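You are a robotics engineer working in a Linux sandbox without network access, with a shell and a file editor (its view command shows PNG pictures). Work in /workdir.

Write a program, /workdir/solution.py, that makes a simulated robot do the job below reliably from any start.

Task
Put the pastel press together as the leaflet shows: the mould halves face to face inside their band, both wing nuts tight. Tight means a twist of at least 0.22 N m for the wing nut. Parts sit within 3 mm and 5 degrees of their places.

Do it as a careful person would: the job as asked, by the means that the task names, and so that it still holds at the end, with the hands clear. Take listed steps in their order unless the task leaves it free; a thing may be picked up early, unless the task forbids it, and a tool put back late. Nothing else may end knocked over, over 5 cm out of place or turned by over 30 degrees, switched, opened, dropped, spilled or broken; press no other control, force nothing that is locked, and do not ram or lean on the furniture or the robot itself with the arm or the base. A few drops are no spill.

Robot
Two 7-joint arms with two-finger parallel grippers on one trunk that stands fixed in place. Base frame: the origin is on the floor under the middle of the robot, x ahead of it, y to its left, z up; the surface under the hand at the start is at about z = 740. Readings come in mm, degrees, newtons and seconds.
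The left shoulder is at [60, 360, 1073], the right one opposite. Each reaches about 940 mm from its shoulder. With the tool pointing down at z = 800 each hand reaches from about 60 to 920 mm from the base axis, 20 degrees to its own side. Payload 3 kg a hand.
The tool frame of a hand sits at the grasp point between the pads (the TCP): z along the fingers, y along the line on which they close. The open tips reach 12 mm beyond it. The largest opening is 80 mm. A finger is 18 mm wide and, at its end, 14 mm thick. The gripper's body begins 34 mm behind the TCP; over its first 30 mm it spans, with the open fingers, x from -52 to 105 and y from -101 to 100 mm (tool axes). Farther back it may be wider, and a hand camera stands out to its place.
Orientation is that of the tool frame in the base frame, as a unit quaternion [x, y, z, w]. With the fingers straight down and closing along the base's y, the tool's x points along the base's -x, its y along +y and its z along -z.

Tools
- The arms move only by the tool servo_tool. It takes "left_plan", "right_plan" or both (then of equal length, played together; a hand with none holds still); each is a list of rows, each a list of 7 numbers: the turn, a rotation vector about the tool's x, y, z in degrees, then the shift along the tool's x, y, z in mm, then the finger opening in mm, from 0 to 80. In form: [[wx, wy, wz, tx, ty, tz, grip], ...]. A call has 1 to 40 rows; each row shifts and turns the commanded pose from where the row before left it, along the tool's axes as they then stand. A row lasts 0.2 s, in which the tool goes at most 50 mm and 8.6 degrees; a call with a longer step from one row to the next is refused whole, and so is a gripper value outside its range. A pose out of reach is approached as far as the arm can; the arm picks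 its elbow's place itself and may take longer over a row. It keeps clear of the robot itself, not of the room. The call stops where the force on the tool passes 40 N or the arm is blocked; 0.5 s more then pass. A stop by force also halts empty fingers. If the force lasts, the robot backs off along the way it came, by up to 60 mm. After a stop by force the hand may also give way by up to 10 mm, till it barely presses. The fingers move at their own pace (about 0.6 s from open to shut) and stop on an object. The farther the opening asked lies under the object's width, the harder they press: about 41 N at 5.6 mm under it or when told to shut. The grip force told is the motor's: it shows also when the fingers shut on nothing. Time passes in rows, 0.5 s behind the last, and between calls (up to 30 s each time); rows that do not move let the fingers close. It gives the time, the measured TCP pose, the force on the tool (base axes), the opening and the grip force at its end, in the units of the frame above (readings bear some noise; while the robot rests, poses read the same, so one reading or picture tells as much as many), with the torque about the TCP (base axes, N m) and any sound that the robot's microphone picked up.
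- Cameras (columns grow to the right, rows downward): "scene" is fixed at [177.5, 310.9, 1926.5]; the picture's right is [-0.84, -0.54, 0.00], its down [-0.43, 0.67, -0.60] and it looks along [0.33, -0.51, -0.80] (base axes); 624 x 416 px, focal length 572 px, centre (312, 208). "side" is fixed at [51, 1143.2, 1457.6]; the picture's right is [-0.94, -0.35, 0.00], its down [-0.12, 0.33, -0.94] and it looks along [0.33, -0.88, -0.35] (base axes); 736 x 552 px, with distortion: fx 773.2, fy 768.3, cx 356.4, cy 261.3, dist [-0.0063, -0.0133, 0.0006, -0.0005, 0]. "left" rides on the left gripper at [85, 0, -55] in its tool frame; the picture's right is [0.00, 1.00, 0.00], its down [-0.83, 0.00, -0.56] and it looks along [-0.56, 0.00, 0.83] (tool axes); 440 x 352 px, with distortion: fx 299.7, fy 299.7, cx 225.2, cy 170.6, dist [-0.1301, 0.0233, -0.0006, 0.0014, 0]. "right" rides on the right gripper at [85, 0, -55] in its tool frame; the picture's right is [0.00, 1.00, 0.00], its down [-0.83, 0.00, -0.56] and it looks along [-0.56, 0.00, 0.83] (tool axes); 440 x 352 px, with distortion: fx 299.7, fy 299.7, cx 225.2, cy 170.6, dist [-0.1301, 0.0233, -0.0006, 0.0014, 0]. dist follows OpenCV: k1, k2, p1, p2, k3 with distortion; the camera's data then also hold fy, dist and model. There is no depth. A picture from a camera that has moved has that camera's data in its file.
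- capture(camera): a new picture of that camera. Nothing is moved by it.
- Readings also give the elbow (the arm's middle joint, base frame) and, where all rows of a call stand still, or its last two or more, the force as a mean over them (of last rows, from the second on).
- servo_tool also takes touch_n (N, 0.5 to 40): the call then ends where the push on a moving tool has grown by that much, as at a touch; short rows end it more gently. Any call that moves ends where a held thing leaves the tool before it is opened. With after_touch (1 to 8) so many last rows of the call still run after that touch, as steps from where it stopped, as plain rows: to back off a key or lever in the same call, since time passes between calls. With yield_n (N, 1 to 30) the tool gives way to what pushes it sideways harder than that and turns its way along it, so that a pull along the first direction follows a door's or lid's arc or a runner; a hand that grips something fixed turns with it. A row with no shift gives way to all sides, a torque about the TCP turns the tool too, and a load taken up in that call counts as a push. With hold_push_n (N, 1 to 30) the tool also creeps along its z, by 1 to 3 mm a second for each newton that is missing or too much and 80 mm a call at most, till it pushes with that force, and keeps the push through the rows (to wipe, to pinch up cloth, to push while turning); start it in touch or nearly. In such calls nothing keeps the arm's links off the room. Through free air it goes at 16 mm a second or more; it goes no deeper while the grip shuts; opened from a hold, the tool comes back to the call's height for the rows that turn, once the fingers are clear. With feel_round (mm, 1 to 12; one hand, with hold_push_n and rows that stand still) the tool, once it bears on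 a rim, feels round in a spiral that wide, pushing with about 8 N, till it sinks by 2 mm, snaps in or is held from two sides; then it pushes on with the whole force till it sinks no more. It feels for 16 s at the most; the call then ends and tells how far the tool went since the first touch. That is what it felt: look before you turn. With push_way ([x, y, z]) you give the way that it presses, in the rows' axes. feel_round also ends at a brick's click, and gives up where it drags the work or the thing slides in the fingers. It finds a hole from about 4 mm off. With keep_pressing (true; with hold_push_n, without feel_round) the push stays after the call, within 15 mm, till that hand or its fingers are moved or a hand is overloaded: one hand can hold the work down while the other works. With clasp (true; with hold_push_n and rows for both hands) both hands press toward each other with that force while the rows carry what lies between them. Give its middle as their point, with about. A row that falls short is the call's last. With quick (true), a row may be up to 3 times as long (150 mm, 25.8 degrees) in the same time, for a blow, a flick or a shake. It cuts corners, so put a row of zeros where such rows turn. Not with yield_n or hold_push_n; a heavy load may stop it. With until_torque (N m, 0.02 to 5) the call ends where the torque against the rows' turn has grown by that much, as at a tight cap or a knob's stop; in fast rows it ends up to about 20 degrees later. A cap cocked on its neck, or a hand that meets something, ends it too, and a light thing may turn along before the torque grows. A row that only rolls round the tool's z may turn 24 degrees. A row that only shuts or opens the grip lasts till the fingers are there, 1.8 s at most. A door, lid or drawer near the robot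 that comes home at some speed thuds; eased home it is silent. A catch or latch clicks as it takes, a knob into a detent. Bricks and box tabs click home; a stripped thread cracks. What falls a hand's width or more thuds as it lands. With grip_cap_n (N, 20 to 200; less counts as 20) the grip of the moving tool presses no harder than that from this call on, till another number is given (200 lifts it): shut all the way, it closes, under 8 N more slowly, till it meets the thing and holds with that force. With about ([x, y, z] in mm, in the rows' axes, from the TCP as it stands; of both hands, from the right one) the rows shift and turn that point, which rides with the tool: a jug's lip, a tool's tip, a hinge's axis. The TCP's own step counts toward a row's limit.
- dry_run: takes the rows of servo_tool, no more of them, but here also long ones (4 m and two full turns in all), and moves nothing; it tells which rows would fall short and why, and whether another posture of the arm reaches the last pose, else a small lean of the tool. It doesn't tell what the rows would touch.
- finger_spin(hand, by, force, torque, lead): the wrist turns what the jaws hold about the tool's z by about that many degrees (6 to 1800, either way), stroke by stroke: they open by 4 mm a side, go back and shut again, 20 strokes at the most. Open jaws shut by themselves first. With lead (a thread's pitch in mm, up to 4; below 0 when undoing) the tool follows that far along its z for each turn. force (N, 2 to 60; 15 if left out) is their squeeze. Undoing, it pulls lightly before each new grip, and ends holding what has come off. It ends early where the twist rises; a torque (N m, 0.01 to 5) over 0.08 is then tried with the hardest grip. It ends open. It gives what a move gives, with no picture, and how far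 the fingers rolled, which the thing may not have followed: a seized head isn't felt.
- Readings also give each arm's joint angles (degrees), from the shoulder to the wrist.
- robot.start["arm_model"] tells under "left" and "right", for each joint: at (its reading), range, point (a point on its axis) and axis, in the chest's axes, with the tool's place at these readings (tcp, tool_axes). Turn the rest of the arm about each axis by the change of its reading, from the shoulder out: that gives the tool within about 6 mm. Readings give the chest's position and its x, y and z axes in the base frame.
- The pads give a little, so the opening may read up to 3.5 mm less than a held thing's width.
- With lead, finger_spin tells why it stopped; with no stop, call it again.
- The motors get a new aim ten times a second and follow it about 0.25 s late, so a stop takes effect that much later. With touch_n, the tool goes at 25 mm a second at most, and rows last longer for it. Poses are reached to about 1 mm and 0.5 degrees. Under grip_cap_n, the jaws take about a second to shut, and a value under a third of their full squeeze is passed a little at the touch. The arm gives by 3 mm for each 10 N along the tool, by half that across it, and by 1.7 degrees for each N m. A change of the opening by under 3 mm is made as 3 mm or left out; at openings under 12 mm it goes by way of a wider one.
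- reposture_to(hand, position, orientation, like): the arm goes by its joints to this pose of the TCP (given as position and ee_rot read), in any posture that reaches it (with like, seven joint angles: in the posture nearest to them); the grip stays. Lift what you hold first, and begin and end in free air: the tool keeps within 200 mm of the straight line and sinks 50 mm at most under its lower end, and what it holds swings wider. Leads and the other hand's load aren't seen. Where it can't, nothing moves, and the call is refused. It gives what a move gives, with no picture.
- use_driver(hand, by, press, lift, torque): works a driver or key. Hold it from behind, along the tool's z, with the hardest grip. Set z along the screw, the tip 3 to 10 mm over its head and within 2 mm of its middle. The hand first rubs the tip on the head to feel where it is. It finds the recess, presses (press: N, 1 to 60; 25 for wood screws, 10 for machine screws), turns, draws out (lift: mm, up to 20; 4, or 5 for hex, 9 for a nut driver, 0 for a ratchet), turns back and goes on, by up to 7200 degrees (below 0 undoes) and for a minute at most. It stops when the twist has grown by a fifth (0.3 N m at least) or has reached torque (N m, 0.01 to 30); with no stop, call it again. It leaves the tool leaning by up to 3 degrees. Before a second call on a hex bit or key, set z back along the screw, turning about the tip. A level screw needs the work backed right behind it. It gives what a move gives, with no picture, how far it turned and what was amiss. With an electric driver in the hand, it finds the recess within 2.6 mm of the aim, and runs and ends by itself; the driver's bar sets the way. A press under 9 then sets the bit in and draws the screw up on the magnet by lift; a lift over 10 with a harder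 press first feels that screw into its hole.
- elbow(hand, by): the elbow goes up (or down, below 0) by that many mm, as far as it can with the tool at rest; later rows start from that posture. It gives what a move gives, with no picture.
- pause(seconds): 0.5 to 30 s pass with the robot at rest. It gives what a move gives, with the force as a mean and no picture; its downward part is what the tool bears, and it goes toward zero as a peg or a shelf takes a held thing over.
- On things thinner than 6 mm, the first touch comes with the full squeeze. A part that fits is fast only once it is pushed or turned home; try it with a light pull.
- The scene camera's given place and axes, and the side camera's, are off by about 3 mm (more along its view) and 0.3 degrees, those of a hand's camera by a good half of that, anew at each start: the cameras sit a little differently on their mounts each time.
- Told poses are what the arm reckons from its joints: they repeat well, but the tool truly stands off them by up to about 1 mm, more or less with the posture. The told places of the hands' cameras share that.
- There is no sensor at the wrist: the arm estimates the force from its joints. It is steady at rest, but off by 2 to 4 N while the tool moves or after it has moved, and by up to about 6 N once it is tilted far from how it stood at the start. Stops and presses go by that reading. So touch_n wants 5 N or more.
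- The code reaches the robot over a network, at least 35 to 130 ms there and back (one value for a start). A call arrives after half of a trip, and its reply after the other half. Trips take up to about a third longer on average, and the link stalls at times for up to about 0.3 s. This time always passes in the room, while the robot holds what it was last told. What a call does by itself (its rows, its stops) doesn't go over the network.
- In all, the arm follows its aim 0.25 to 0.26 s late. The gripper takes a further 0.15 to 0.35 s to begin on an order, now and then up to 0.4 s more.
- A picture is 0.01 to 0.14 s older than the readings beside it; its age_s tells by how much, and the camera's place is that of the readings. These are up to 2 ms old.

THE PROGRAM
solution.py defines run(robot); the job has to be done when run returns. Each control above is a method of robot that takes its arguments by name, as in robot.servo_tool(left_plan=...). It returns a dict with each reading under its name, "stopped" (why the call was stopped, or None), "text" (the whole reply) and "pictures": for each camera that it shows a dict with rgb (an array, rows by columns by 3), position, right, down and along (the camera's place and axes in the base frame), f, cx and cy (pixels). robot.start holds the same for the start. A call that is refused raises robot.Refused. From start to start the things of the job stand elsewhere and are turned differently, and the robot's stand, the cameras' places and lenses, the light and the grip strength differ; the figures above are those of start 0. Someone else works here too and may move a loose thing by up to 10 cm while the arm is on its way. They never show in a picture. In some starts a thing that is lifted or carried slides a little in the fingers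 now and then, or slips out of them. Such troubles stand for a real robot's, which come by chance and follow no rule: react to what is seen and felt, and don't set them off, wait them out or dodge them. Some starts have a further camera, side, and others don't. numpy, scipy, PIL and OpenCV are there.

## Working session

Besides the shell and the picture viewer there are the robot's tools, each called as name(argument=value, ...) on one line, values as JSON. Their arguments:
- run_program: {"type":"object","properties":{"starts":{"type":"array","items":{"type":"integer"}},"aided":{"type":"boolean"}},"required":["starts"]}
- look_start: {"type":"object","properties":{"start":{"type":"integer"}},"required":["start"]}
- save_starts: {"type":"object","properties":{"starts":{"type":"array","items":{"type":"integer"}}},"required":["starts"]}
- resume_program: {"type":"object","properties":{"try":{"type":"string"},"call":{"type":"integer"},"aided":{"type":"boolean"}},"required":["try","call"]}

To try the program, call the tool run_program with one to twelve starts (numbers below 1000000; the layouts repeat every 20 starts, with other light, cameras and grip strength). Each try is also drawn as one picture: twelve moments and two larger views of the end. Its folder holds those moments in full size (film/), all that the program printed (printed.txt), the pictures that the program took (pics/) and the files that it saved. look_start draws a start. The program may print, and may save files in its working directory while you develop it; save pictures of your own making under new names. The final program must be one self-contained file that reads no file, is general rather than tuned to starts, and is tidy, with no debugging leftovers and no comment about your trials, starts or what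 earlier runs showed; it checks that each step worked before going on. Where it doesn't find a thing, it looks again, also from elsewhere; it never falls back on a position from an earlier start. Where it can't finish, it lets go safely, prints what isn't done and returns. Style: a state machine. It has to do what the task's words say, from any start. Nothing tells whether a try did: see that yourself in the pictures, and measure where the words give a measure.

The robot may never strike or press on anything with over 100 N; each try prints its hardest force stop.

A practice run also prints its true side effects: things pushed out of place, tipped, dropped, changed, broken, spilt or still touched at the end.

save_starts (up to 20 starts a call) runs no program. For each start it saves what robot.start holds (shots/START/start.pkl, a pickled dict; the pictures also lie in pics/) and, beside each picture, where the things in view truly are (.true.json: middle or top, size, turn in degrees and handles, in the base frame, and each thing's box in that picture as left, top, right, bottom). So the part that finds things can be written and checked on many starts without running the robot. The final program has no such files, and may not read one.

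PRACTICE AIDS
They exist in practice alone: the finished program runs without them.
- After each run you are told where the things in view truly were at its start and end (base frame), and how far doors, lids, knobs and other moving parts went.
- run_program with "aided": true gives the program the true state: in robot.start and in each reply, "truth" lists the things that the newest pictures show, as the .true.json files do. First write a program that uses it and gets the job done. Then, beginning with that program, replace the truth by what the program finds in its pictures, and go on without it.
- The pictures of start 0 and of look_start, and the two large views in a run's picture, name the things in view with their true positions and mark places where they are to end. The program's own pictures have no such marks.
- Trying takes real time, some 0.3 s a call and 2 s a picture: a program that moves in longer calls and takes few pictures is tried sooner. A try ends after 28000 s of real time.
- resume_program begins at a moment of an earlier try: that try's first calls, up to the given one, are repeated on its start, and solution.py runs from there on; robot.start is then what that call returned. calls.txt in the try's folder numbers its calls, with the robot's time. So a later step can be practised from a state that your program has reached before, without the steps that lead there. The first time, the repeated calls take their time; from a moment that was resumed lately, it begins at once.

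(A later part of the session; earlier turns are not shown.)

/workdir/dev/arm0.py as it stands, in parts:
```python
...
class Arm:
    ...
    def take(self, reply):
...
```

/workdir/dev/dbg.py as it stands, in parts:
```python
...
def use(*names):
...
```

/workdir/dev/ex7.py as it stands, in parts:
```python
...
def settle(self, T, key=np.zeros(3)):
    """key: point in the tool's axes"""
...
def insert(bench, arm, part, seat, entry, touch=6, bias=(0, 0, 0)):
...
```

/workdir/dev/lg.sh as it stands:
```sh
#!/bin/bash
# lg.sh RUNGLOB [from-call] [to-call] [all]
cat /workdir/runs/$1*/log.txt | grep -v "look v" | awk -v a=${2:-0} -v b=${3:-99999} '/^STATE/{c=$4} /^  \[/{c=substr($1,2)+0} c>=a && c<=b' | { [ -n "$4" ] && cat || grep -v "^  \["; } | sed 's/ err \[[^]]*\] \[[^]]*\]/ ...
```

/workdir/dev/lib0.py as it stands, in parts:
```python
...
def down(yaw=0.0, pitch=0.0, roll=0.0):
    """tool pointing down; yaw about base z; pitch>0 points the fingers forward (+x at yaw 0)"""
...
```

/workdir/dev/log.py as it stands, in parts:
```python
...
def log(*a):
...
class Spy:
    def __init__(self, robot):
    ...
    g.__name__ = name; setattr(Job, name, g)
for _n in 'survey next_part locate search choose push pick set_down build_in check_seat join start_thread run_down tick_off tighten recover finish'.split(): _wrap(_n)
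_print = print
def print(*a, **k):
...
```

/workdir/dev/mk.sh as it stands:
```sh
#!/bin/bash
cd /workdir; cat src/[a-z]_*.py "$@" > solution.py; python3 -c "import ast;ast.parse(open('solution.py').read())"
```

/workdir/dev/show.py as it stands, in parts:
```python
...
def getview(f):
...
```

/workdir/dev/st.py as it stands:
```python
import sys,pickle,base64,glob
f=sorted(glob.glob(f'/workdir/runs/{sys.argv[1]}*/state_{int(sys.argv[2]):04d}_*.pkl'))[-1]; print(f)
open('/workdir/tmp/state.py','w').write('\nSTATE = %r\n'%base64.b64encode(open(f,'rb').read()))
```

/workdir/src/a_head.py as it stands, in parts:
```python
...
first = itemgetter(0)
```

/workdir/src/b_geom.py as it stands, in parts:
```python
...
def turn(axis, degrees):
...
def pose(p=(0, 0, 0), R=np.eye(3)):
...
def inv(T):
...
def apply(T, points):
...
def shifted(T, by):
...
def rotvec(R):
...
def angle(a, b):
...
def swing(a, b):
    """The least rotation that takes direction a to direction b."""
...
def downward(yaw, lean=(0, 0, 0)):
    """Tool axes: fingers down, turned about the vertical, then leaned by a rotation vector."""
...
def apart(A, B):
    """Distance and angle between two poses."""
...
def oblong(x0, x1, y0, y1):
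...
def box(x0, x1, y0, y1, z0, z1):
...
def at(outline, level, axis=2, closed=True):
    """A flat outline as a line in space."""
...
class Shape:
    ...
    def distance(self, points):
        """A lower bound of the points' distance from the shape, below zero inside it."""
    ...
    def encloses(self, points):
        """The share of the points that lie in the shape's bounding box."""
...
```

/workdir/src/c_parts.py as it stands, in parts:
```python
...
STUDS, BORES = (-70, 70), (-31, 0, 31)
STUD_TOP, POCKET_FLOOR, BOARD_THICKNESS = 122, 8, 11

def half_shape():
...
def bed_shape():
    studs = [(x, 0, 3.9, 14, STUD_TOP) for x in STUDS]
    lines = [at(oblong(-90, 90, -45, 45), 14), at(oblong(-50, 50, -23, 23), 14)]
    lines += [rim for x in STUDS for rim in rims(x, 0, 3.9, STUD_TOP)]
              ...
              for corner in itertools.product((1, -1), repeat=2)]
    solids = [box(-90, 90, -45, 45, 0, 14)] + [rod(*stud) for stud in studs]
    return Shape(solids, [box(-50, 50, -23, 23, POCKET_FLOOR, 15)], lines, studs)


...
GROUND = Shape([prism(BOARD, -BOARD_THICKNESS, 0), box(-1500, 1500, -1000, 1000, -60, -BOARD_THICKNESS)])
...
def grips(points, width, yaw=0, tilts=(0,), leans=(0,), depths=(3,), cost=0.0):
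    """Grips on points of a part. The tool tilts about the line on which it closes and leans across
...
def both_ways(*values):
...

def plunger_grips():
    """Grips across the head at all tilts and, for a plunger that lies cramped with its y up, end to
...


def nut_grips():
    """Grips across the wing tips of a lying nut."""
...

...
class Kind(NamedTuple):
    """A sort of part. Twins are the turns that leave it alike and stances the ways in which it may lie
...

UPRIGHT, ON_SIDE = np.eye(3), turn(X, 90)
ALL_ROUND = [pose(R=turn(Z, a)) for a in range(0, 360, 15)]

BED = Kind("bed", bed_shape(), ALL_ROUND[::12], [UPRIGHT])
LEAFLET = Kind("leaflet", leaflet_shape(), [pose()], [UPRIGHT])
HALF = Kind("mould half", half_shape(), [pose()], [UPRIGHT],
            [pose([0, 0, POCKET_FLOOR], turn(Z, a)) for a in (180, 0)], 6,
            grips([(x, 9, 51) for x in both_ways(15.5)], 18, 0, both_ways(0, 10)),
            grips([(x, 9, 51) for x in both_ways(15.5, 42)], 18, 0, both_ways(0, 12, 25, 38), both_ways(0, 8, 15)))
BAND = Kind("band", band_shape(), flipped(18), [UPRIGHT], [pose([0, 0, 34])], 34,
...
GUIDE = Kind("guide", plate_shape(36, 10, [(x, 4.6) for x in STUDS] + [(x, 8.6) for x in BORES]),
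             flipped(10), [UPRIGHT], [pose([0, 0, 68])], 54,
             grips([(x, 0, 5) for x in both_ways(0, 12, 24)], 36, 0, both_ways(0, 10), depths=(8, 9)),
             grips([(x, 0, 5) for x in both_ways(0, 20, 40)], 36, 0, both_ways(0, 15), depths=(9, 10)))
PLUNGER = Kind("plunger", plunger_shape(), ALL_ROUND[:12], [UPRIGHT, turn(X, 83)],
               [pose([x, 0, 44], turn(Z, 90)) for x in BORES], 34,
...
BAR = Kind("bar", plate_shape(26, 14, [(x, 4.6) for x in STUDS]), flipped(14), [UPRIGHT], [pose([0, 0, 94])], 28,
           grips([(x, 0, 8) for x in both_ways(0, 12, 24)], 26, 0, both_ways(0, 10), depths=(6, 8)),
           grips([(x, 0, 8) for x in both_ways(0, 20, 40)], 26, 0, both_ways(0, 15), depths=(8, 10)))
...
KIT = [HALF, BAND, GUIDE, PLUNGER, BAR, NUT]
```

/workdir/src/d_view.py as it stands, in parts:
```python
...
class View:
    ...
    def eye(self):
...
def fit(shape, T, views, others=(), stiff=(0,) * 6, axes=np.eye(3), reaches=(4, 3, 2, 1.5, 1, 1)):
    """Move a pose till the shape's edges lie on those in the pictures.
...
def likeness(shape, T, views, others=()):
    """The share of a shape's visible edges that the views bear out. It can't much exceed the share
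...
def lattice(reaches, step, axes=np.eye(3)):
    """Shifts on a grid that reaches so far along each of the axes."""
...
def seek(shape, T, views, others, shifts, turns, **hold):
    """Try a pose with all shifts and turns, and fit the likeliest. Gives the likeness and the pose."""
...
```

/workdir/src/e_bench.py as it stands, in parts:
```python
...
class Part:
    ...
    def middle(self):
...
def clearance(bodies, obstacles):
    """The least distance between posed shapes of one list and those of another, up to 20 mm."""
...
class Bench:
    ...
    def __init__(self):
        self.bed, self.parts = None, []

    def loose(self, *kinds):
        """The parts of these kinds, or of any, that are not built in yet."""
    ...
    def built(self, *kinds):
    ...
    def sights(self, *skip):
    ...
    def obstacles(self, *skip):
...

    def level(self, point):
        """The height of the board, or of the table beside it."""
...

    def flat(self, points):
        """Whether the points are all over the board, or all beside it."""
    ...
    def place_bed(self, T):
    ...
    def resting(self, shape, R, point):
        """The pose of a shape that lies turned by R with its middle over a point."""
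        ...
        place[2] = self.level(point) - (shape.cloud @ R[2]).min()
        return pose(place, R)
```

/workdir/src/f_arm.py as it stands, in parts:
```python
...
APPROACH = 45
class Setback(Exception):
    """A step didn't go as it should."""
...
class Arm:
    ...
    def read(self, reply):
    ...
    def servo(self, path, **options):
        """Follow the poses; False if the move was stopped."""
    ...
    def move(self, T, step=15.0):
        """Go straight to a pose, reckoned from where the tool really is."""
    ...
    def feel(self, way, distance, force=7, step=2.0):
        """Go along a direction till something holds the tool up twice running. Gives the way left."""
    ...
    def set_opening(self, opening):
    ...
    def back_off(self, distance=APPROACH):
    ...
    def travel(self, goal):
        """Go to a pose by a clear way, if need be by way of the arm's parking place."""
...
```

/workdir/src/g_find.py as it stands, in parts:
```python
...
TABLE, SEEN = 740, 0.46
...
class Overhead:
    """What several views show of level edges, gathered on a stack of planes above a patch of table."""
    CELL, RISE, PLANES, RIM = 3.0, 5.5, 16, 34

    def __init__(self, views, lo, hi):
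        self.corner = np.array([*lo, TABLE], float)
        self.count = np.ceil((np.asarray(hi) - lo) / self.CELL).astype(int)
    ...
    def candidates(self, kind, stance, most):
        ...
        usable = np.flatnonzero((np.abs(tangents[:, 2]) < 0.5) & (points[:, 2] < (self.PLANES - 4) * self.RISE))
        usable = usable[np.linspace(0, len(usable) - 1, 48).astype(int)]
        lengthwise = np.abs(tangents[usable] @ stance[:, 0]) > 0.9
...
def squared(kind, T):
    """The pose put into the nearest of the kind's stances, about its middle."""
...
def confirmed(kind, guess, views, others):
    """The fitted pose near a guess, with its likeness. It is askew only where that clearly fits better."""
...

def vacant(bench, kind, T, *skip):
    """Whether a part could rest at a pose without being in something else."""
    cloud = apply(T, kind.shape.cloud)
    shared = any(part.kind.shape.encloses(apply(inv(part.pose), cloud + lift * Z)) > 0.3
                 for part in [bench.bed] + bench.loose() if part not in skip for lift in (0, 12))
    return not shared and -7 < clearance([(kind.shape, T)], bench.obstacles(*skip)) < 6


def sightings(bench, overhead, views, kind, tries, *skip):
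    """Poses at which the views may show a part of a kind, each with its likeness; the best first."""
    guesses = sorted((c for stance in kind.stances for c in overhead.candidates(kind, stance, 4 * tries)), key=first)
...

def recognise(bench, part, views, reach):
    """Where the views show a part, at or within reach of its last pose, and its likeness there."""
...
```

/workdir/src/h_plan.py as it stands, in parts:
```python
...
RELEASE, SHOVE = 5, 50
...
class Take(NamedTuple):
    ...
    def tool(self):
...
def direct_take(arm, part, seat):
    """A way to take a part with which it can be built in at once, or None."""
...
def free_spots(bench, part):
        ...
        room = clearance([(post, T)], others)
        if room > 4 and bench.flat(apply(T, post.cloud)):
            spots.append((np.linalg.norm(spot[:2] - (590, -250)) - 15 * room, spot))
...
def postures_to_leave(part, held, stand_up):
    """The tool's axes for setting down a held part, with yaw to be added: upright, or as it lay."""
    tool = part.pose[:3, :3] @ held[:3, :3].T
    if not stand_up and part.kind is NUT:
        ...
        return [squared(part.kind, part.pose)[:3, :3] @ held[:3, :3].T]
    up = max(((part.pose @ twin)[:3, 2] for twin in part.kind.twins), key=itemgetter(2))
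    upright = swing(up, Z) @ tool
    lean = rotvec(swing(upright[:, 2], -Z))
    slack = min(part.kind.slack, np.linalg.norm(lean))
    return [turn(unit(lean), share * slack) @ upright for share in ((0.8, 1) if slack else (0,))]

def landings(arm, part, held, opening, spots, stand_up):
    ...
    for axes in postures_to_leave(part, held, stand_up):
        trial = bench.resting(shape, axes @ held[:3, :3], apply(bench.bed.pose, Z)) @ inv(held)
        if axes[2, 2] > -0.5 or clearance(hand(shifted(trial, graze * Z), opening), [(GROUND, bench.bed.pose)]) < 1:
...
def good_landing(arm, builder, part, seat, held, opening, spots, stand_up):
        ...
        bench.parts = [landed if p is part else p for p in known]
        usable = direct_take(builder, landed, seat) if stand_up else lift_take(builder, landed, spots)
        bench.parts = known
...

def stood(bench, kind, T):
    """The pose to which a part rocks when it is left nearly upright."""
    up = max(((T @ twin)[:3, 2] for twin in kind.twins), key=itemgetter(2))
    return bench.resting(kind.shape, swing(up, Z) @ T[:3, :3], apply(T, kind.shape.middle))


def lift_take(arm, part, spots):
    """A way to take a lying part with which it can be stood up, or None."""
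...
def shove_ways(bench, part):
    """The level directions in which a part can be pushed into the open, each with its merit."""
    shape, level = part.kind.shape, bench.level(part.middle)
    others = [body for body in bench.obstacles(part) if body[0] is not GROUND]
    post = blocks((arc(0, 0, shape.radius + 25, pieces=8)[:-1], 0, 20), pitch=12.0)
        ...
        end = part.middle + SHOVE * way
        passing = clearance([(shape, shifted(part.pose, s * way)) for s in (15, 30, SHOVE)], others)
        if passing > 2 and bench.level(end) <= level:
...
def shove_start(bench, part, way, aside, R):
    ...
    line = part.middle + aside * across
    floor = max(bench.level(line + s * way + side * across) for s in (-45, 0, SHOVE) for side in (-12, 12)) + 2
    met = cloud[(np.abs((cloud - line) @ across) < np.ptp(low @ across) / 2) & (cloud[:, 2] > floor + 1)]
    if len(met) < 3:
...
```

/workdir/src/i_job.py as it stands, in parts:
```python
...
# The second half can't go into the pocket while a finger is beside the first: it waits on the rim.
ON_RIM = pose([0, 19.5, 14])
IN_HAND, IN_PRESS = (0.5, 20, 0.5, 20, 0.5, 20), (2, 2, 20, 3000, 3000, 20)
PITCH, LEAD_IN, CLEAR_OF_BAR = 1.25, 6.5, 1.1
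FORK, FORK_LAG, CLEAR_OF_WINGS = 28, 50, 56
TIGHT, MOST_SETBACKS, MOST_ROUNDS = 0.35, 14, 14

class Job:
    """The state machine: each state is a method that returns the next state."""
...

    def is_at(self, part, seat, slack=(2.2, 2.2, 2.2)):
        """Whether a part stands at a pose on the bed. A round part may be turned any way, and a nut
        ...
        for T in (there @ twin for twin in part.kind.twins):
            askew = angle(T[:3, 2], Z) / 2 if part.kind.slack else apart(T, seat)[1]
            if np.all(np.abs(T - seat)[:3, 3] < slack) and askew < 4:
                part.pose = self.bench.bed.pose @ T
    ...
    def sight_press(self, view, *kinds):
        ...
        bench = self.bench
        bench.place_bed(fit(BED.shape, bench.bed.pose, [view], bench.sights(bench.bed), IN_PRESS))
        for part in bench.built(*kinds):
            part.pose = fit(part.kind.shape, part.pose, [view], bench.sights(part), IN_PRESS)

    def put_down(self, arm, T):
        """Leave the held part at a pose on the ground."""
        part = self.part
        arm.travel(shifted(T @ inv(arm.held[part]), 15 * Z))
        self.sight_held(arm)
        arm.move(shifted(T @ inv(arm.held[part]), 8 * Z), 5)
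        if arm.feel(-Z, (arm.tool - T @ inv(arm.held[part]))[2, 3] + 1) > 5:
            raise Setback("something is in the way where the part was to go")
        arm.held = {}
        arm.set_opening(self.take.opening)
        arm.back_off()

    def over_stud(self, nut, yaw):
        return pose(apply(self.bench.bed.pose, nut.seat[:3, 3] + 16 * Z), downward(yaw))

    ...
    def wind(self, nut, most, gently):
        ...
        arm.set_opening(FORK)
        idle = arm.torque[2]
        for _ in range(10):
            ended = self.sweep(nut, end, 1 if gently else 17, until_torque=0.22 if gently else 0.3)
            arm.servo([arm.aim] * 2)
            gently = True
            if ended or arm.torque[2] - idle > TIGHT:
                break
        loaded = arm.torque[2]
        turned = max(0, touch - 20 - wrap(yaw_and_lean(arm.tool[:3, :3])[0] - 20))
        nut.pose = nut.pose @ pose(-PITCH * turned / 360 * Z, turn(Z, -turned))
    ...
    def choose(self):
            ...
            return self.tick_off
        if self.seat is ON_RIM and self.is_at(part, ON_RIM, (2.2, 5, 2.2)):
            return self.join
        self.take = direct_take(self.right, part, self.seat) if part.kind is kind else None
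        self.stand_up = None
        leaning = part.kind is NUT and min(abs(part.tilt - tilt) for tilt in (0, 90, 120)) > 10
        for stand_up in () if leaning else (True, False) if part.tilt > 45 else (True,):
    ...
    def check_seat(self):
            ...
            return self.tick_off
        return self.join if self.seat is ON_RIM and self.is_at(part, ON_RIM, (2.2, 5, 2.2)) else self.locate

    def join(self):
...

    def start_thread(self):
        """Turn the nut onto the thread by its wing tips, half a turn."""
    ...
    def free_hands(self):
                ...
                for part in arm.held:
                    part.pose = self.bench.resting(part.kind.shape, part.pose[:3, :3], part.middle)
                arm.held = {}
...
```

```bash
cd /workdir; for r in 43 26 27 41; do echo == $r; dev/lg.sh 024_start$r | grep -E "^(twist|straddle|> (tighten|run_down))" | sed -E 's/^twist (-?[0-9]+) v[0-9]+ \[.* ([0-9.]+) *\] tilt.*/\1@\2/; s/^straddle ([0-9]+) v[0-9]+ \[ *(-?)[0-9.]+ .* ([0-9.]+) *\] tilt.*/S\2(\3)/; s/> (tighten|run_down) call ([0-9]+).*/|/' | tr '\n' ' '; echo; done; dev/lg.sh 024_start43 379 388 all | sed 's/ q \[[^]]*\]//'
```

```text
== 43
| S-(113.2) 0@113.0 0@112.4 23@111.8 1@111.1 0@110.5 3@109.9 1@109.3 1@109.1 S(113.8) 1@113.5 0@112.9 1@112.3 0@111.7 1@111.0 2@110.4 2@109.8 1@109.2 | S(109.5) 2@108.8 | S-(109.9) 3@109.5 3@109.3 | S(109.0) 4@108.3 | S-(109.5) -20@109.1 3@108.8 | S(108.4) 3@107.7 | S-(108.7) 2@108.3 2@108.1 | S(107.8) 6@107.2 | S-(108.7) 4@108.3 5@108.1 | S(107.4) 35@107.2 0@107.0 | S-(108.2) 7@108.1 34@107.9 | S(107.1) 54@107.1 | S-(107.9) 0@107.9 0@107.8 | S(107.2) 63@107.1 | S-(107.7) 74@107.7 | S(107.0) 101@107.0 
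== 26
| S-(114.9) 3@114.7 0@114.1 1@113.5 -1@112.8 2@112.2 -1@111.6 -2@111.0 1@110.3 3@109.7 2@109.1 S(114.4) 0@114.2 3@113.6 0@112.9 3@112.3 0@111.7 -1@111.1 -1@110.4 0@109.8 1@109.2 3@109.1 | S(109.0) 1@108.5 3@108.4 | S-(108.7) 3@108.1 | S(108.5) 7@108.0 1@107.8 | S-(108.2) 1@107.5 | S(107.8) -1@107.5 0@107.3 | S-(108.1) 27@108.0 107@108.0 | S(107.2) 29@107.2 14@107.2 | S-(107.9) 97@107.9 | S(107.6) 112@107.5 | S-(107.6) 105@107.6 
== 27
| S-(114.3) 3@114.1 2@113.4 1@112.8 0@112.2 1@111.6 0@110.9 -1@110.3 0@109.7 1@109.1 S(113.5) 0@113.3 -1@112.7 0@112.0 0@111.4 0@110.8 0@110.2 0@109.5 2@109.1 | S(109.5) 3@109.4 2@108.9 | S-(109.1) 2@108.5 | S(108.9) 2@108.8 5@108.3 | S-(108.5) 2@107.9 | S(108.4) 2@108.3 1@107.8 | S-(108.) 50@107.4 | S(107.9) 1@107.8 58@107.5 | S-(107.9) 74@107.9 
== 41
| S(114.1) 1@113.9 -1@113.3 3@112.7 -1@112.0 2@111.4 2@110.8 0@110.2 2@109.5 0@109.1 S-(114.6) -1@114.4 -1@113.8 0@113.1 1@112.5 2@111.9 0@111.3 0@110.6 1@110.0 0@109.4 -1@109.1 | S-(109.3) 3@109.0 3@108.7 | S(109.3) 2@109.1 2@108.6 | S-(108.8) 1@108.5 3@108.2 | S(108.6) 2@108.5 3@108.0 | S-(108.4) 30@108.2 94@108.1 | S(108.3) 2@108.2 27@108. | S-(108.4) 105@108.4 | S(108.1) 84@108.0 | S-(108.4) 105@108.4 
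> choose call 379 wing nut
> pick call 379 wing nut
 [380] r n1 -> [533.4 -687.9 817.2] yaw -119.8 lean [5.0 -3.0] F [2.2 1.3 -0.8] Tq [-0.0 0.0 0.1] gap 57.1 
 [382] r n50 -> [577.5 -663.9 793.4] yaw 178.8 lean [0.4 30.0] F [-0.1 1.1 0.8] Tq [-0.0 0.0 0.0] gap 57.1 
pick 75 v104 [412.9 -245.3 -2.5] tilt 90.0
 [384] r n2 -> [573.1 -664.2 783.3] yaw 178.1 lean [0.8 29.8] F [-0.7 1.3 0. ] Tq [0.0 -0.0 -0.1] gap 57.1 
 [385] r n2 -> [569.2 -664. 777.9] yaw 178.1 lean [0.8 29.8] F [-1.4 1. 0.6] Tq [0.0 -0.1 0.0] gap 57.1 
 [386] r n8 {'touch_n': 9} -> [562.7 -664.4 766. ] yaw 178.2 lean [1.2 29.7] F [-0.3 1. 1.4] Tq [-0.0 -0.1 -0.0] gap 57.1 ["stopped in row 7 touch
 [387] r n4 {'touch_n': 9} -> [562.7 -664.2 765.9] yaw 178.2 lean [1.3 29.7] F [0.3 1.1 0.8] Tq [0.0 -0.0 0.1] gap 57.1 ["stopped in row 3 touch
SETBACK pick Setback('the fingers met something on their way to the wing nut')
PRINT setback in pick: the fingers met something on their way to the wing nut
> recover call 387 wing nut
 [388] r n6 -> [584.6 -665.1 804.7] yaw 178.2 lean [1.2 29.7] F [-1.1 0.2 0. ] Tq [-0.0 -0.0 -0.1] gap 57.1 
> next_part call 388 wing nut
> locate call 388 wing nut
```

```bash
cd /workdir; grep -n "STATE tighten" runs/024_start43/log.txt | tail -5; dev/lg.sh 024_start43 838 905 all | sed -E 's/ q \[[^]]*\]//; s/ lean \[[^]]*\]//; s/ F \[[^]]*\]//; s/-> \[[^]]*\]//; s/Tq \[[^ ]* [^ ]* /T[/; s/\{.until_torque.: /{/; s/\(right hand\)//' | cut -c1-110
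```

```text
1111:STATE tighten call 855 wing nut
1130:STATE tighten call 871 wing nut
1167:STATE tighten call 904 wing nut
1192:STATE tighten call 926 wing nut
1211:STATE tighten call 942 wing nut
 [838] r n87 {0.2}  yaw -13.2 T[0.1] gap 26.1 ['stopped in row 7 : the torque grew b
 [839] r n2  yaw -13.4 T[0.0] gap 29.0 
 [840] r n82 {0.2}  yaw -17.4 T[0.1] gap 26.4 ['stopped in row 6 : the torque grew by 
 [841] r n2  yaw -17.6 T[0.1] gap 26.4 
 [842] r n78 {0.2}  yaw -24.4 T[0.2] gap 25.7 ['stopped in row 9 : the torque grew 
 [843] r n2  yaw -24.4 T[0.1] gap 29.0 
 [844] r n71 {0.2}  yaw -29.0 T[0.0] gap 26.1 ['stopped in row 7 : the torque grew
 [845] r n2  yaw -29.0 T[-0.0] gap 29.0 
 [846] r n66 {0.2}  yaw -30.7 T[0.0] gap 29.0 ['stopped in row 3 : the torque grew
 [847] r n2  yaw -30.7 T[0.0] gap 29.0 
 [848] r n65 {0.2}  yaw -33.1 T[0.1] gap 26.7 ['stopped in row 5 : the torque grew b
 [849] r n2  yaw -33.1 T[0.1] gap 26.4 
 [850] r n62 {0.2}  yaw -33.4 T[0.4] gap 26.1 ['stopped in row 3 : the torque grew
 [851] r n2  yaw -33.9 T[0.3] gap 29.0 
 [852] r n62 {0.2}  yaw -45.0 T[0.4] gap 26.7 ['stopped in row 14 : the torque grew
 [853] r n2  yaw -45.1 T[0.3] gap 26.7 
 [854] r n1  yaw -45.3 T[0.0] gap 55.8 
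twist 34 v134 [-70.1 -0.3 107.9] tilt 0.2
 [855] r n6  yaw -44.7 T[0.1] gap 55.8 
> tighten call 855 wing nut
 [856] r n16  yaw 29.8 T[0.0] gap 55.8 
straddle 75 v135 [69.5 -0.8 107.1] tilt 0.2
 [858] r n3  yaw 30.2 T[0.2 ] gap 55.8 
 [859] r n7 {'touch_n': 10}  yaw 30.2 T[-0.0] gap 55.8 
 [860] r n2  yaw -2.8 T[0.0] gap 55.8 
 [861] r n1  yaw -2.4 T[0.0] gap 27.7 
 [862] r n93 {0.2}  yaw -21.7 T[0.1] gap 28.1 ['stopped in row 21 : the torque gre
 [863] r n2  yaw -21.7 T[0.1] gap 28.1 
 [864] r n74 {0.2}  yaw -22.2 T[0.5 ] gap 22.8 ['stopped in row 3 : the torque grew 
 [865] r n2  yaw -22.8 T[0.1] gap 28.1 
 [866] r n73 {0.2}  yaw -28.7 T[0.7] gap 23.4 ['stopped in row 8 : the torque grew 
 [867] r n2  yaw -29.6 T[0.0] gap 28.4 
 [868] r n67 {0.2}  yaw -34.1 T[0.6 ] gap 27.1 ['stopped in row 8 : the torque grew 
 [869] r n2  yaw -34.9 T[0.6] gap 28.1 
 [870] r n1  yaw -35.2 T[0.1 ] gap 55.8 
twist 54 v135 [69.5 -0.8 107.1 ] tilt 0.2
 [871] r n6  yaw -34.3 T[0.0] gap 55.8 
> tighten call 871 wing nut
 [872] r n14  yaw 29.9 T[0.2] gap 55.8 
straddle 76 v136 [-70.1 -0.3 107.9] tilt 0.2
 [874] r n3  yaw 30.4 T[0.2] gap 55.8 
 [875] r n7 {'touch_n': 10}  yaw 30.3 T[0.0] gap 55.8 
 [876] r n3  yaw -26.4 T[0.0] gap 55.8 
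 [877] r n1  yaw -26.3 T[-0.0] gap 27.7 
 [878] r n69 {0.2}  yaw -34.8 T[0.2] gap 27.7 ['stopped in row 10 : the torque g
 [879] r n2  yaw -34.8 T[0.2] gap 27.7 
 [880] r n1  yaw -34.8 T[0.2] gap 55.8 
twist 0 v136 [-70.1 -0.3 107.9] tilt 0.2
 [881] r n1  yaw -26.3 T[0.0] gap 55.8 
 [882] r n1  yaw -26.3 T[0.0] gap 27.7 
 [883] r n69 {0.2}  yaw -41.8 T[0.1] gap 27.7 ['stopped in row 16 : the torque gr
 [884] r n2  yaw -41.8 T[0.1] gap 27.7 
 [885] r n54 {0.2}  yaw -45.8 T[0.2] gap 28.4 ['stopped in row 7 : the torque g
 [886] r n2  yaw -45.9 T[0.2 ] gap 28.4 
 [887] r n50 {0.2}  yaw -46.6 T[0.5] gap 21.8 ['stopped in row 3 : the torque gr
 [888] r n2  yaw -47.1 T[0.0] gap 28.1 
 [889] r n49 {0.2}  yaw -54.7 T[0.2] gap 28.4 ['stopped in row 9 : the torque grew
 [890] r n2  yaw -54.7 T[0.2] gap 28.4 
 [891] r n41 {0.2}  yaw -55.0 T[0.5] gap 27.7 ['stopped in row 3 : the torque gre
 [892] r n2  yaw -55.6 T[-0.0] gap 27.7 
 [893] r n40 {0.2}  yaw -61.5 T[0.1] gap 28.1 ['stopped in row 8 : the torque gr
 [894] r n2  yaw -61.5 T[0.1] gap 28.1 
 [895] r n34 {0.2}  yaw -62.0 T[0.6] gap 23.4 ['stopped in row 3 : the torque grew
 [896] r n2  yaw -62.9 T[0.0] gap 28.4 
 [897] r n33 {0.2}  yaw -67.7 T[0.8] gap 24.1 ['stopped in row 8 : the torque 
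 [898] r n2  yaw -68.6 T[0.1] gap 28.1 
 [899] r n28 {0.2}  yaw -73.0 T[1.2] gap 27.7 ['stopped in row 7 : the torque 
 [900] r n2  yaw -73.5 T[0.1] gap 28.4 
 [901] r n22 {0.2}  yaw -76.0 T[0.8] gap 25.1 ['stopped in row 7 : the torque g
 [902] r n2  yaw -77.9 T[-0.0] gap 28.1 
 [903] r n1  yaw -77.9 T[-0.0] gap 56.1 
twist 0 v136 [-70.1 -0.3 107.8] tilt 0.2
 [904] r n6  yaw -76.1 T[0. ] gap 56.1 
> tighten call 904 wing nut
 [905] r n20  yaw 29.8 T[-0.0] gap 56.1 
straddle 75 v137 [69.4 -0.9 107.2] tilt 0.2
```

```bash
cd /workdir; cat > tmp/hand.py <<'E'
import sys,re; sys.path.insert(0,'/workdir/dev')
from dbg import *
from show import getview
use('a','b','c','d')
np.set_printoptions(precision=1, suppress=True, linewidth=200)
K={k.name:k for k in KIT+[BED,LEAFLET]}
IN_HAND=(0.5, 20, 0.5, 20, 0.5, 20)
for run in sys.argv[1:]:
    L=open(f'/workdir/runs/{run}/log.txt').read(); out=[]
    for m in sorted({int(m.group(1)) for m in re.finditer(r'NOTE hand \d+ v(\d+)',L)})[:40]:
        v=getview(f'/workdir/runs/{run}/v{m:03d}.pkl'); H=[(K[k],T) for k,T,h in v.d['parts'] if h]
        if not H or v.d['gap']<5: continue
        kind,T=H[0]; others=[(K[k].shape,T) for k,T,h in v.d['parts'] if not h]; axes=v.tool[:3,:3]
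        turns = [turn(axes[:, 1], a) for a in np.arange(-9, 9.1, 1) * min(3, 100 / kind.shape.radius)]
        A=fit(kind.shape,T,[v],others,IN_HAND,axes); la=likeness(kind.shape,A,[v],others)
        lb,B=seek(kind.shape,T,[v],others,lattice((8, 0, 8), 0.8, axes), turns, stiff=IN_HAND, axes=axes)
        d=(apply(B,kind.shape.middle)-apply(T,kind.shape.middle))@axes; r=rotvec(B[:3,:3]@T[:3,:3].T)@axes
        if np.abs(d).max()>2 or np.abs(r).max()>3: out.append(f'v{m} {kind.name[-6:]} {la:.2f}->{lb:.2f} d{d} r{r[1]:.0f}')
    print(run,' | '.join(out))
E
python3 tmp/hand.py 024_start{24,25,26,27,41,43} 023_start{20,22} 022_start2{0,1,3}
```

```text
024_start24 
024_start25 v48 band 0.61->0.64 d[0.2 0.  2.9] r4 | v54 guide 0.79->0.82 d[ 0.  -0.   3.4] r1 | v71 lunger 0.40->0.43 d[ 2.4 -0.  -0.3] r2 | v76 lunger 0.36->0.54 d[-0.3 -0.1 -7.7] r-12
024_start26 
024_start27 v46 lunger 0.66->0.69 d[-1.6  0.1  2. ] r-0
024_start41 v89 ng nut 0.73->0.76 d[ 2.1 -0.  -0.8] r0
024_start43 
023_start20 v71 bar 0.39->0.42 d[-0.5 -0.   3.6] r-0 | v75 bar 0.33->0.36 d[0.  0.  2.5] r0 | v103 ng nut 0.62->0.65 d[ 2.9  0.1 -2. ] r-0
023_start22 v88 lunger 0.69->0.72 d[-1.8 -0.1  2.5] r-0 | v89 lunger 0.46->0.72 d[-0.2  0.1  3.5] r0
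022_start20 v16 d half 0.35->0.78 d[ 2.1  0.1 12.3] r-0 | v72 ng nut 0.75->0.78 d[ 2.6 -0.  -0.2] r0
022_start21 
022_start23 
```

```bash
cd /workdir; cat dev/det3.py | head -50; cat dev/plan.py | head -40; ls runs | head -40 | tr '\n' ' '
```

```text
import sys; sys.path.insert(0,'/workdir/dev')
from det2 import *
import det2
for s in map(int,sys.argv[1:]):
    TR=[t for t in truth(s%20) if t['name'] in NAMES]
    vs=views(s); t0=time.time(); O=Overhead(vs,(430,-780),(920,260),740)
    B=Bench(); B.bed=find_bed(O,vs); B.parts.append(B.bed); L=find_leaflet(B,vs)
    lt=[t for t in truth(s%20) if 'leaflet' in t['name']]
    r=f"{s} bed {B.bed.pose[:3,3]} leaf {likeness(LEAFLET.shape,L.pose,vs):.2f} "+(f"{apply(L.pose,[0,96.5,0])[:2]-lt[0]['centre'][:2]}" if lt else '')+'\n   '
    B.parts.append(L)
    for kind in KIT:
        F=find_parts(B,O,vs,kind,len(kind.seats)+1)
        for p in F:
            d=min([(np.linalg.norm(p.middle-t['centre']),t['tilt']) for t in TR if NAMES[t['name']] is kind] or [(999,0)])
            o=B.sights(p); l=likeness(kind.shape,p.pose,best_views(kind.shape,p.pose,vs,o),o); tl=angle(p.pose[:3,2],Z)
            r+=f" {kind.name[:4]} {l*100:.0f}"+(f"/{d[0]:.0f}" if d[0]<8 else f"FALSE{p.middle.round()}")+(f"(t{tl:.0f}:{d[1]})" if abs(tl-d[1])>3 else '')
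        if len(F)<len(kind.seats): r+=f' MISSING {kind.name}'
        for p in F[len(kind.seats):]: B.parts.remove(p)
    print(r,round(time.time()-t0),'s',flush=True)
    pickle.dump([(p.kind.name,p.pose) for p in B.parts],open(f'tmp/found{s}.pkl','wb'))
import sys; sys.path.insert(0,'/workdir/dev')
from det2 import *
use('a','b','c','d','e','f','g','h')
NAMES = {'mould half': HALF, 'steel mould band': BAND, 'red plunger guide': GUIDE, 'beech plunger': PLUNGER, 'black press bar': BAR, 'wing nut': NUT, 'press bed': BED}
K={k.name:k for k in KIT+[BED,LEAFLET]}
class Rb: pass
def bench_of(s):
    B=Bench(); f=f'tmp/found{200+s}.pkl'
    if glob.glob(f): B.parts=[Part(K[n],T) for n,T in load(f)]
    else:
        for t in truth(s):
            if t['name'] in NAMES:
                k=NAMES[t['name']]; R=turn(Z,t['yaw'])
                if t['tilt']>45: R=R@turn(X,t['tilt'])@turn(Z,17*(k is NUT))
                elif t['tilt']: R=R@turn(Y,-t['tilt'])
                mid=k.shape.middle.copy()
                if k is BED: mid[2]=61
                B.parts.append(Part(k,pose(np.array(t['centre'])-R@mid,R)))
        B.parts.append(Part(LEAFLET,[p for p in B.parts if p.kind is BED][0].pose@pose([180,116,-11])))
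    B.bed=[p for p in B.parts if p.kind is BED][0]
    r=Rb(); r.start=load(f'shots/{s}/start.pkl')
    return B,[Arm(r,'right',B),Arm(r,'left',B)]
def tl(T): y,l=yaw_and_lean(T[:3,:3]); return f'y{y:.0f}t{np.linalg.norm(l):.0f}'
if __name__=='__main__':
  for s in map(int,sys.argv[1:]):
    B,arms=bench_of(s); r=f'{s}:'; t0=time.time()
    for kind in KIT:
        for n,seat in enumerate(kind.seats):
            if not B.loose(kind): continue
            sv=pose([0,18.5,14]) if kind is HALF and n else seat
            part=min(B.loose(kind),key=lambda p:np.linalg.norm(p.middle-arms[0].kin.shoulder)+500*(p.tilt>45)); r+=' '+kind.name[:4]
            vp=max(viewpoints(a,part)[0] for a in arms); r+=f'(V{vp:.1f})' if vp<2.2 else ''
            for it in range(4):
                if direct_take(arms[0],part,sv): break
                for up in (True,False):
                    take=None if kind is NUT and min(abs(part.tilt-t) for t in (0,90,120))>10 or (not up and part.tilt<45) else staging_take(arms,part,sv,up)
                    if take: break
                if take:
                    H=inv(take.tool)@part.pose; T=good_landing(take.arm,arms[0],part,sv,H,take.opening,free_spots(B,part),up)
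                    r+=f"[{take.arm.side[0]}{'U' if up else 'S'} {tl(take.tool)}>{tl(T@inv(H))} {T[0,3]:.0f},{T[1,3]:.0f}]"
002_start3 003_start0 004_start0 005_start0 006_start0 007_start14 007_start3 008_start100 008_start101 008_start102 008_start105 008_start108 008_start109 008_start111 008_start112 008_start113 008_start115 008_start117 008_start118 009_start0 010_start0 011_start0 012_start0 013_start0 014_start0 015_start0 016_start0 017_start0 018_start0 019_start203 019_start205 019_start208 019_start209 019_start210 019_start211 019_start212 019_start213 019_start214 019_start215 019_start217 
```

```bash
cd /workdir; cat > dev/ed.py <<'E'
def sub(f,a,b):
    import glob
    f=glob.glob(f'/workdir/src/{f}_*.py')[0]
    s=open(f).read(); assert s.count(a)==1,(f,a,s.count(a)); open(f,'w').write(s.replace(a,b))
def span(f,a,b,new):
    import glob
    f=glob.glob(f'/workdir/src/{f}_*.py')[0]
    s=open(f).read(); i=s.index(a); j=s.index(b,i+1) if b else len(s); open(f,'w').write(s[:i]+new+s[j:])
E
python3 - <<'E'
import sys; sys.path.insert(0,'/workdir/dev')
from ed import *
# kit
sub('c','STUD_TOP, POCKET_FLOOR, BOARD_THICKNESS = 122, 8, 11','STUD_TOP, BED_TOP, POCKET_FLOOR, BOARD_THICKNESS = 122, 14, 8, 11')
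sub('c','studs = [(x, 0, 3.9, 14, STUD_TOP) for x in STUDS]','studs = [(x, 0, 3.9, BED_TOP, STUD_TOP) for x in STUDS]')
sub('c','lines = [at(oblong(-90, 90, -45, 45), 14), at(oblong(-50, 50, -23, 23), 14)]','lines = [at(oblong(-90, 90, -45, 45), BED_TOP), at(oblong(-50, 50, -23, 23), BED_TOP)]')
sub('c','solids = [box(-90, 90, -45, 45, 0, 14)]','solids = [box(-90, 90, -45, 45, 0, BED_TOP)]')
sub('c','POCKET_FLOOR, 15)]','POCKET_FLOOR, BED_TOP + 1)]')
span('c','def plunger_grips():','def nut_grips():','''def laid(stance, found):
    """Grips that were given in level axes, for a part that lies in a stance."""
    return [g._replace(tool=pose(R=stance.T) @ g.tool) for g in found]


UPRIGHT, ON_SIDE, ON_BACK, ON_STEM = np.eye(3), turn(X, 90), turn(X, -97), turn(X, 83)


def half_grips():
    """Grips across a half that stands upright or on end, and from top to bottom of one that lies flat."""
    across = grips([(x, 9, 51) for x in both_ways(15.5, 42)], 18, 0, both_ways(0, 12, 25, 38, 46), both_ways(0, 8, 15))
    flat = [g for x in both_ways(36, 22, 0) for stance, y, z in ((ON_SIDE, -30, 15), (turn(X, -90), 30, 2))
            for g in laid(stance, grips([(x, y, z)], 60, 0, both_ways(45, 38, 52) if x else both_ways(0, 20),
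                                        depths=(0, 2, 4), cost=12 - abs(x) / 3))]
    return across + flat


def plunger_grips():
    """Grips across the head at all tilts and, for a plunger that lies cramped with its y up, end to
    end and across the stem. Those in which the camera sees it only end on come last."""
    head = [g for tilt in range(0, 121, 8)
            for g in grips([(0, 0, 42)], 24, 90, both_ways(tilt), depths=(6,), cost=abs(tilt - 44) / 5)]
    ends = grips([(0, -25, 4)], 51, 0, both_ways(0, 12, 24, 36), depths=(4,), cost=20)
    stem = grips([(0, 0, 19), (0, 0, 11)], 16.5, 90, both_ways(72, 84, 96, 108), both_ways(0, 11), (8,), 30)
    return ([g._replace(cost=g.cost + 20 * (angle(g.tool[:3, :3] @ [85, 0, -60], Z) < 25)) for g in head]
            + laid(ON_STEM, ends)
            + [g._replace(tool=g.tool @ pose(R=turn(Z, a)), cost=g.cost + abs(a)) for g in stem for a in both_ways(0, 10)])


''')
sub('c','UPRIGHT, ON_SIDE = np.eye(3), turn(X, 90)\n','')
sub('c','HALF = Kind("mould half", half_shape(), [pose()], [UPRIGHT],','HALF = Kind("mould half", half_shape(), [pose()], [UPRIGHT, ON_SIDE, ON_BACK, turn(Y, 90), turn(Y, -90)],')
sub('c','''            grips([(x, 9, 51) for x in both_ways(15.5, 42)], 18, 0, both_ways(0, 12, 25, 38), both_ways(0, 8, 15)))''','''            half_grips())''')
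sub('c','[UPRIGHT, turn(X, 83)],','[UPRIGHT, ON_STEM],')
# bench
span('e','    def level(self, point):','    def flat(self','''    def over_bed(self, point):
        x, y, _ = apply(inv(self.bed.pose), point)
        return abs(x) < 90 and abs(y) < 45

    def level(self, point):
        """The height of what is under a point: the bed, the board or the table."""
        on_board = GROUND.distance(apply(inv(self.bed.pose), [point]) * [1, 1, 0] - Z)[0] < 0
        return self.bed.pose[2, 3] + BED_TOP * self.over_bed(point) - BOARD_THICKNESS * (not on_board)

''')
sub('e','''        return pose(place, R)''','''        return pose(place, R)

    def fallen(self, part):
        """The pose at which a part first meets something if it falls straight down."""
        T = part.pose
        while (room := clearance([(part.kind.shape, T)], self.obstacles(part))) > 0.5:
            T = shifted(T, -room * Z)
        return T''')
sub('e','self.bed, self.parts = None, []','self.bed, self.parts, self.blocked = None, [], []')
# finding
sub('g','''on a stack of planes above a patch of table."""''','''on a stack of planes above a level patch."""''')
sub('g','''    def __init__(self, views, lo, hi):
        self.corner = np.array([*lo, TABLE], float)''','''    def __init__(self, views, lo, hi, floor=TABLE):
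        self.corner = np.array([*lo, floor], float)''')
sub('g','''        usable = usable[np.linspace''','''        if len(usable) < 20:
            return []
        usable = usable[np.linspace''')
span('g','def vacant(','def sightings(','''def vacant(bench, kind, T, *skip):
    """Whether a part could rest at a pose without being in something else."""
    cloud = apply(T, kind.shape.cloud)
    sunk = bench.over_bed(cloud.mean(0)) and cloud[:, 2].min() < bench.level(cloud.mean(0)) - 4
    shared = any(part.kind.shape.encloses(apply(inv(part.pose), cloud + lift * Z)) > 0.3
                 for part in bench.loose() + bench.built(*KIT) if part not in skip for lift in (0, 12))
    return not sunk and not shared and -7 < clearance([(kind.shape, T)], bench.obstacles(*skip)) < 6


''')
span('g','def recognise(',None,'''def press_tops(bench, views, point, reach):
    """Overheads of the flat tops of the press, on which a part may have fallen, if it is near a point."""
    corners = bench.bed.middle[:2] + [[-50, -95], [50, 95]]
    if np.any(np.abs(point[:2] - point[:2].clip(*corners)) > reach):
        return []
    tops = [apply(part.pose, part.kind.shape.cloud)[:, 2].max() for part in bench.built(HALF, GUIDE, BAR)[-1:]]
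    return [Overhead(views, *corners, top - Overhead.RISE) for top in [bench.level(bench.bed.middle), *tops]]


def recognise(bench, part, views, reach):
    """Where the views show a part, at or within reach of its last pose, and its likeness there."""
    found = [confirmed(part.kind, part.pose, views, bench.sights(part))]
    overhead = Overhead(views, part.middle[:2] - reach, part.middle[:2] + reach)
    found += [(like - 0.04, T) for like, T in sightings(bench, overhead, views, part.kind, 3, part)]
    if max(found, key=first)[0] < SEEN + 0.1:
        for overhead in press_tops(bench, views, part.middle, reach):
            found += [(like - 0.08, T) for like, T in sightings(bench, overhead, views, part.kind, 3, part)]
    return max(found, key=first)
''')
# planning
span('h','    up = max(((part.pose @ twin)[:3, 2]','    lean = rotvec','''    up = max(((part.pose @ twin)[:3, 2] for twin in part.kind.twins), key=itemgetter(2))
    if part.kind is HALF and abs(part.pose[2, 1]) > 0.7:
        up = -np.sign(held[2, 0]) * part.pose[:3, 0]
    upright = swing(up, Z) @ tool
''')
sub('h','''with yaw to be added: upright, or as it lay."""''','''with yaw to be added: upright, or as it lay.
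    A half that lies flat is stood on its end first."""''')
sub('h','trial = bench.resting(shape, axes @ held[:3, :3], apply(bench.bed.pose, Z)) @ inv(held)','trial = bench.resting(shape, axes @ held[:3, :3], apply(bench.bed.pose, -100 * Y)) @ inv(held)')
sub('h','usable = direct_take(builder, landed, seat) if stand_up else lift_take(builder, landed, spots)','usable = direct_take(builder, landed, seat) if landed.tilt < 45 else lift_take(builder, landed, spots)')
span('h','def stood(','def lift_take(','''def stood(bench, kind, T):
    """The pose to which a part rocks when it is left nearly in one of its stances."""
    return bench.resting(kind.shape, squared(kind, T)[:3, :3], apply(T, kind.shape.middle))


''')
sub('h','if room > 4 and bench.flat(apply(T, post.cloud)):','if room > 4 and bench.flat(apply(T, post.cloud)) and all(apart(T, B)[0] > 2 * reach for B in bench.blocked):')
sub('h','''        passing = clearance([(shape, shifted(part.pose, s * way)) for s in (15, 30, SHOVE)], others)''','''        passing = clearance([(shape, shifted(part.pose, s * way + lift * Z)) for s in (15, 30, SHOVE)], others)''')
sub('h','''    shape, level = part.kind.shape, bench.level(part.middle)
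''','''    shape, level, lift = part.kind.shape, bench.level(part.middle), 4 * bench.over_bed(part.middle)
''')
sub('h','''    floor = max(bench.level(line + s * way + side * across) for s in (-45, 0, SHOVE) for side in (-12, 12)) + 2
''','''    floor = 2 + max(bench.level(line + s * way + side * across)
                    for s in (-15 - part.kind.shape.radius, 0, SHOVE) for side in (-12, 12))
''')
# job
sub('i','MOST_ROUNDS = 0.35, 14, 14','MOST_ROUNDS = 0.35, 16, 22')
sub('i','ON_RIM = pose([0, 19.5, 14])','ON_RIM = pose([0, 19.5, BED_TOP])')
sub('i','(2, 2, 20, 3000, 3000, 20)','(2, 2, 8, 3000, 3000, 20)')
sub('i','''        bench.place_bed(fit(BED.shape, bench.bed.pose, [view], bench.sights(bench.bed), IN_PRESS))
''','''        like, T = seek(BED.shape, bench.bed.pose, [view], bench.sights(bench.bed),
                       lattice((2, 2, 2.5), 0.5), [np.eye(3)], stiff=IN_PRESS)
        self.note("bed", like, T)
        if like > 0.35:
            bench.place_bed(T)
''')
span('i','    def put_down(self','    def over_stud(','''    def put_down(self, arm, T):
        """Leave the held part at a pose on the ground."""
        part = self.part
        arm.travel(shifted(T @ inv(arm.held[part]), 18 * Z))
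        self.sight_held(arm)
        arm.move(shifted(T @ inv(arm.held[part]), 14 * Z), 5)
        if arm.feel(-Z, (arm.tool - T @ inv(arm.held[part]))[2, 3] + 1) > 12:
            self.bench.blocked.append(T)
            raise Setback("something is in the way where the part was to go")
        arm.held = {}
        arm.set_opening(self.take.opening)
        arm.back_off()

''')
span('i','''        idle = arm.torque[2]''','''        turned = max(0''','''        idle = arm.torque[2]
        for _ in range(10):
            ended = self.sweep(nut, end, 1 if gently else 17, until_torque=0.22 if gently else 0.3)
            gently, loaded = True, arm.torque[2]
            if ended or loaded - idle > TIGHT:
                break
''')
sub('i','''            return self.join
        self.take = direct_take''','''            return self.join
        if self.seat is ON_RIM and self.is_at(part, seat, (8, 2.2, 7), 9):
            return self.settle
        self.take = direct_take''')
sub('i','def is_at(self, part, seat, slack=(2.2, 2.2, 2.2)):','def is_at(self, part, seat, slack=(2.2, 2.2, 2.2), turned=2.5):')
sub('i','askew = angle(T[:3, 2], Z) / 2 if part.kind.slack else apart(T, seat)[1]','askew = angle(T[:3, 2], Z) / 3 if part.kind.slack else apart(T, seat)[1]')
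sub('i','< slack) and askew < 4:','< slack) and askew < turned:')
sub('i','self.is_at(part, ON_RIM, (2.2, 5, 2.2)):\n            return self.join\n','self.is_at(part, ON_RIM, (2.2, 5, 2.2), 5):\n            return self.join\n')
sub('i','self.is_at(part, ON_RIM, (2.2, 5, 2.2)) else','self.is_at(part, ON_RIM, (2.2, 5, 2.2), 5) else')
sub('i','''    def start_thread(self):''','''    def settle(self):
        """With a fingertip on its top, draw the second half along till its high end is off the rim."""
        arm, bed = self.use(self.right), self.bench.bed
        along = np.sign(self.part.pose[:3, 2] @ bed.pose[:3, 0]) * bed.pose[:3, 0]
        arm.set_opening(0)
        arm.travel(bed.pose @ pose([15.5, 15, 96], downward(180)))
        arm.feel(-Z, 20)
        arm.servo([shifted(arm.aim, s * along) for s in np.arange(0, 6, 0.5)], hold_push_n=8)
        arm.move(shifted(arm.tool, APPROACH * Z), 10)
        return self.locate

    def start_thread(self):''')
sub('i','part.pose = self.bench.resting(part.kind.shape, part.pose[:3, :3], part.middle)','part.pose = self.bench.fallen(part)')
E
sed -i "s/check_seat join start_thread/check_seat join settle start_thread/" dev/log.py
python3 dev/st.py 024_start24 133; dev/mk.sh dev/log.py tmp/state.py; sed -n 130,135p runs/024_start24/calls.txt | cut -c1-150; cat dev/det2.py | head -20
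```

```text
/workdir/runs/024_start24/state_0133_choose.pkl
130 297.8 s servo_tool
131 297.9 s capture
132 305.2 s servo_tool
133 305.2 s capture
134 314.1 s servo_tool
135 316.5 s servo_tool
import sys; sys.path.insert(0,'/workdir/dev'); sys.path.insert(0,'/workdir/tmp')
from dbg import *
use('a','b','c','d','e','f','g')
from lay import truth
np.set_printoptions(precision=2,suppress=True,linewidth=200)
NAMES = {'mould half': HALF, 'steel mould band': BAND, 'red plunger guide': GUIDE, 'beech plunger': PLUNGER, 'black press bar': BAR, 'wing nut': NUT, 'press bed': BED}
def getview(f):
    d=load(f); v=View(d['pic'],d['tool'],inv(d['tool'])@d['frame'],jaws(round(d['gap']))); v.d=d; return v
def views(s): return [getview(f) for f in sorted(glob.glob(f'runs/019_start{s}/v*.pkl'))]
if __name__=='__main__':
  for s in map(int,sys.argv[1:]):
    TR=[t for t in truth(s%20) if t['name'] in NAMES]
    vs=views(s); t0=time.time(); O=Overhead(vs,(430,-780),(920,260),740); t1=time.time()
    print(s,round(t1-t0,1))
    for kind in [BED]+KIT:
        C=sorted([c for st in kind.stances for c in O.candidates(kind,st,8)],key=lambda c:-c[0])[:10]; r=''
        for sc,T in C:
            l,T=confirmed(kind.shape,T,vs,[])
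            m=apply(T,kind.shape.middle); hit=[t for t in TR if NAMES[t['name']] is kind and np.linalg.norm(m[:2]-t['centre'][:2])<12]
            r+=f" {sc*100:.0f}/{l*100:.0f}{'*' if hit else ''}"
```

```bash
cd /workdir; python3 - <<'E'
import sys; sys.path.insert(0,'/workdir/dev')
from ed import *
sub('i','turned=2.5):','turned=4):')
sub('i','''            askew = angle(T[:3, 2], Z) / 3 if part.kind.slack else apart(T, seat)[1]''','''            tilt = angle(T[:3, 2], Z)
            askew = tilt / 2 if part.kind.slack else max(1.6 * tilt, apart(T, seat)[1])''')
sub('i','(8, 2.2, 7), 9)','(8, 2.2, 7), 12)')
s=open('src/i_job.py').read().replace('(2.2, 5, 2.2), 5)','(2.2, 5, 2.2), 6)'); open('src/i_job.py','w').write(s)
E
cat > tmp/stop.py <<'E'

_to = Job.tick_off
def _tick(self):
    _to(self); return None
_tick.__name__='tick_off'; Job.tick_off=_tick
_pr=print
def print(*a,**k):
    if not str(a[0]).startswith('not done'): _pr(*a,**k)
E
dev/mk.sh dev/log.py tmp/state.py tmp/stop.py
```

```text
(no output)
```

resume_program(try="024_start24", call=133)

```text
start 24: the program ran to its end; ended at 916 s after 210 calls; force stops 0; side effects: none; picture: runs/025_start24/film.png
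truly, at the start (base frame, mm): mould half middle [760.0, 125.0, 781.0], turned -75.0 degrees; mould half middle [705.0, 83.0, 781.0], turned -80.0 degrees; steel mould band middle [588.0, 70.0, 760.0], turned -90.0 degrees; red plunger guide middle [588.0, -200.0, 764.0], turned -90.0 degrees; beech plunger middle [815.0, -185.0, 776.0], turned 178.0 degrees; beech plunger middle [734.0, -498.0, 776.0], turned 146.0 degrees; beech plunger middle [704.0, -572.0, 776.0], turned 27.0 degrees; black press bar middle [683.0, -455.0, 758.0], turned -90.0 degrees; wing nut middle [537.0, -190.0, 760.0], turned 111.0 degrees; wing nut middle [627.0, -486.0, 760.0], turned -108.0 degrees
truly, at the end (base frame, mm): mould half middle [745.0, -199.0, 789.0], turned -90.0 degrees; mould half middle [723.0, -199.0, 789.0], turned 90.0 degrees; steel mould band middle [588.0, 71.0, 760.0], turned -90.0 degrees; red plunger guide middle [588.0, -199.0, 764.0], turned -90.0 degrees; beech plunger middle [597.0, -370.0, 776.0], turned 178.0 degrees; beech plunger middle [734.0, -497.0, 776.0], turned 146.0 degrees; beech plunger middle [704.0, -571.0, 776.0], turned 27.0 degrees; black press bar middle [683.0, -454.0, 758.0], turned -90.0 degrees; wing nut middle [539.0, -192.0, 760.0], turned 111.0 degrees; wing nut middle [628.0, -484.0, 760.0], turned -108.0 degrees
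```

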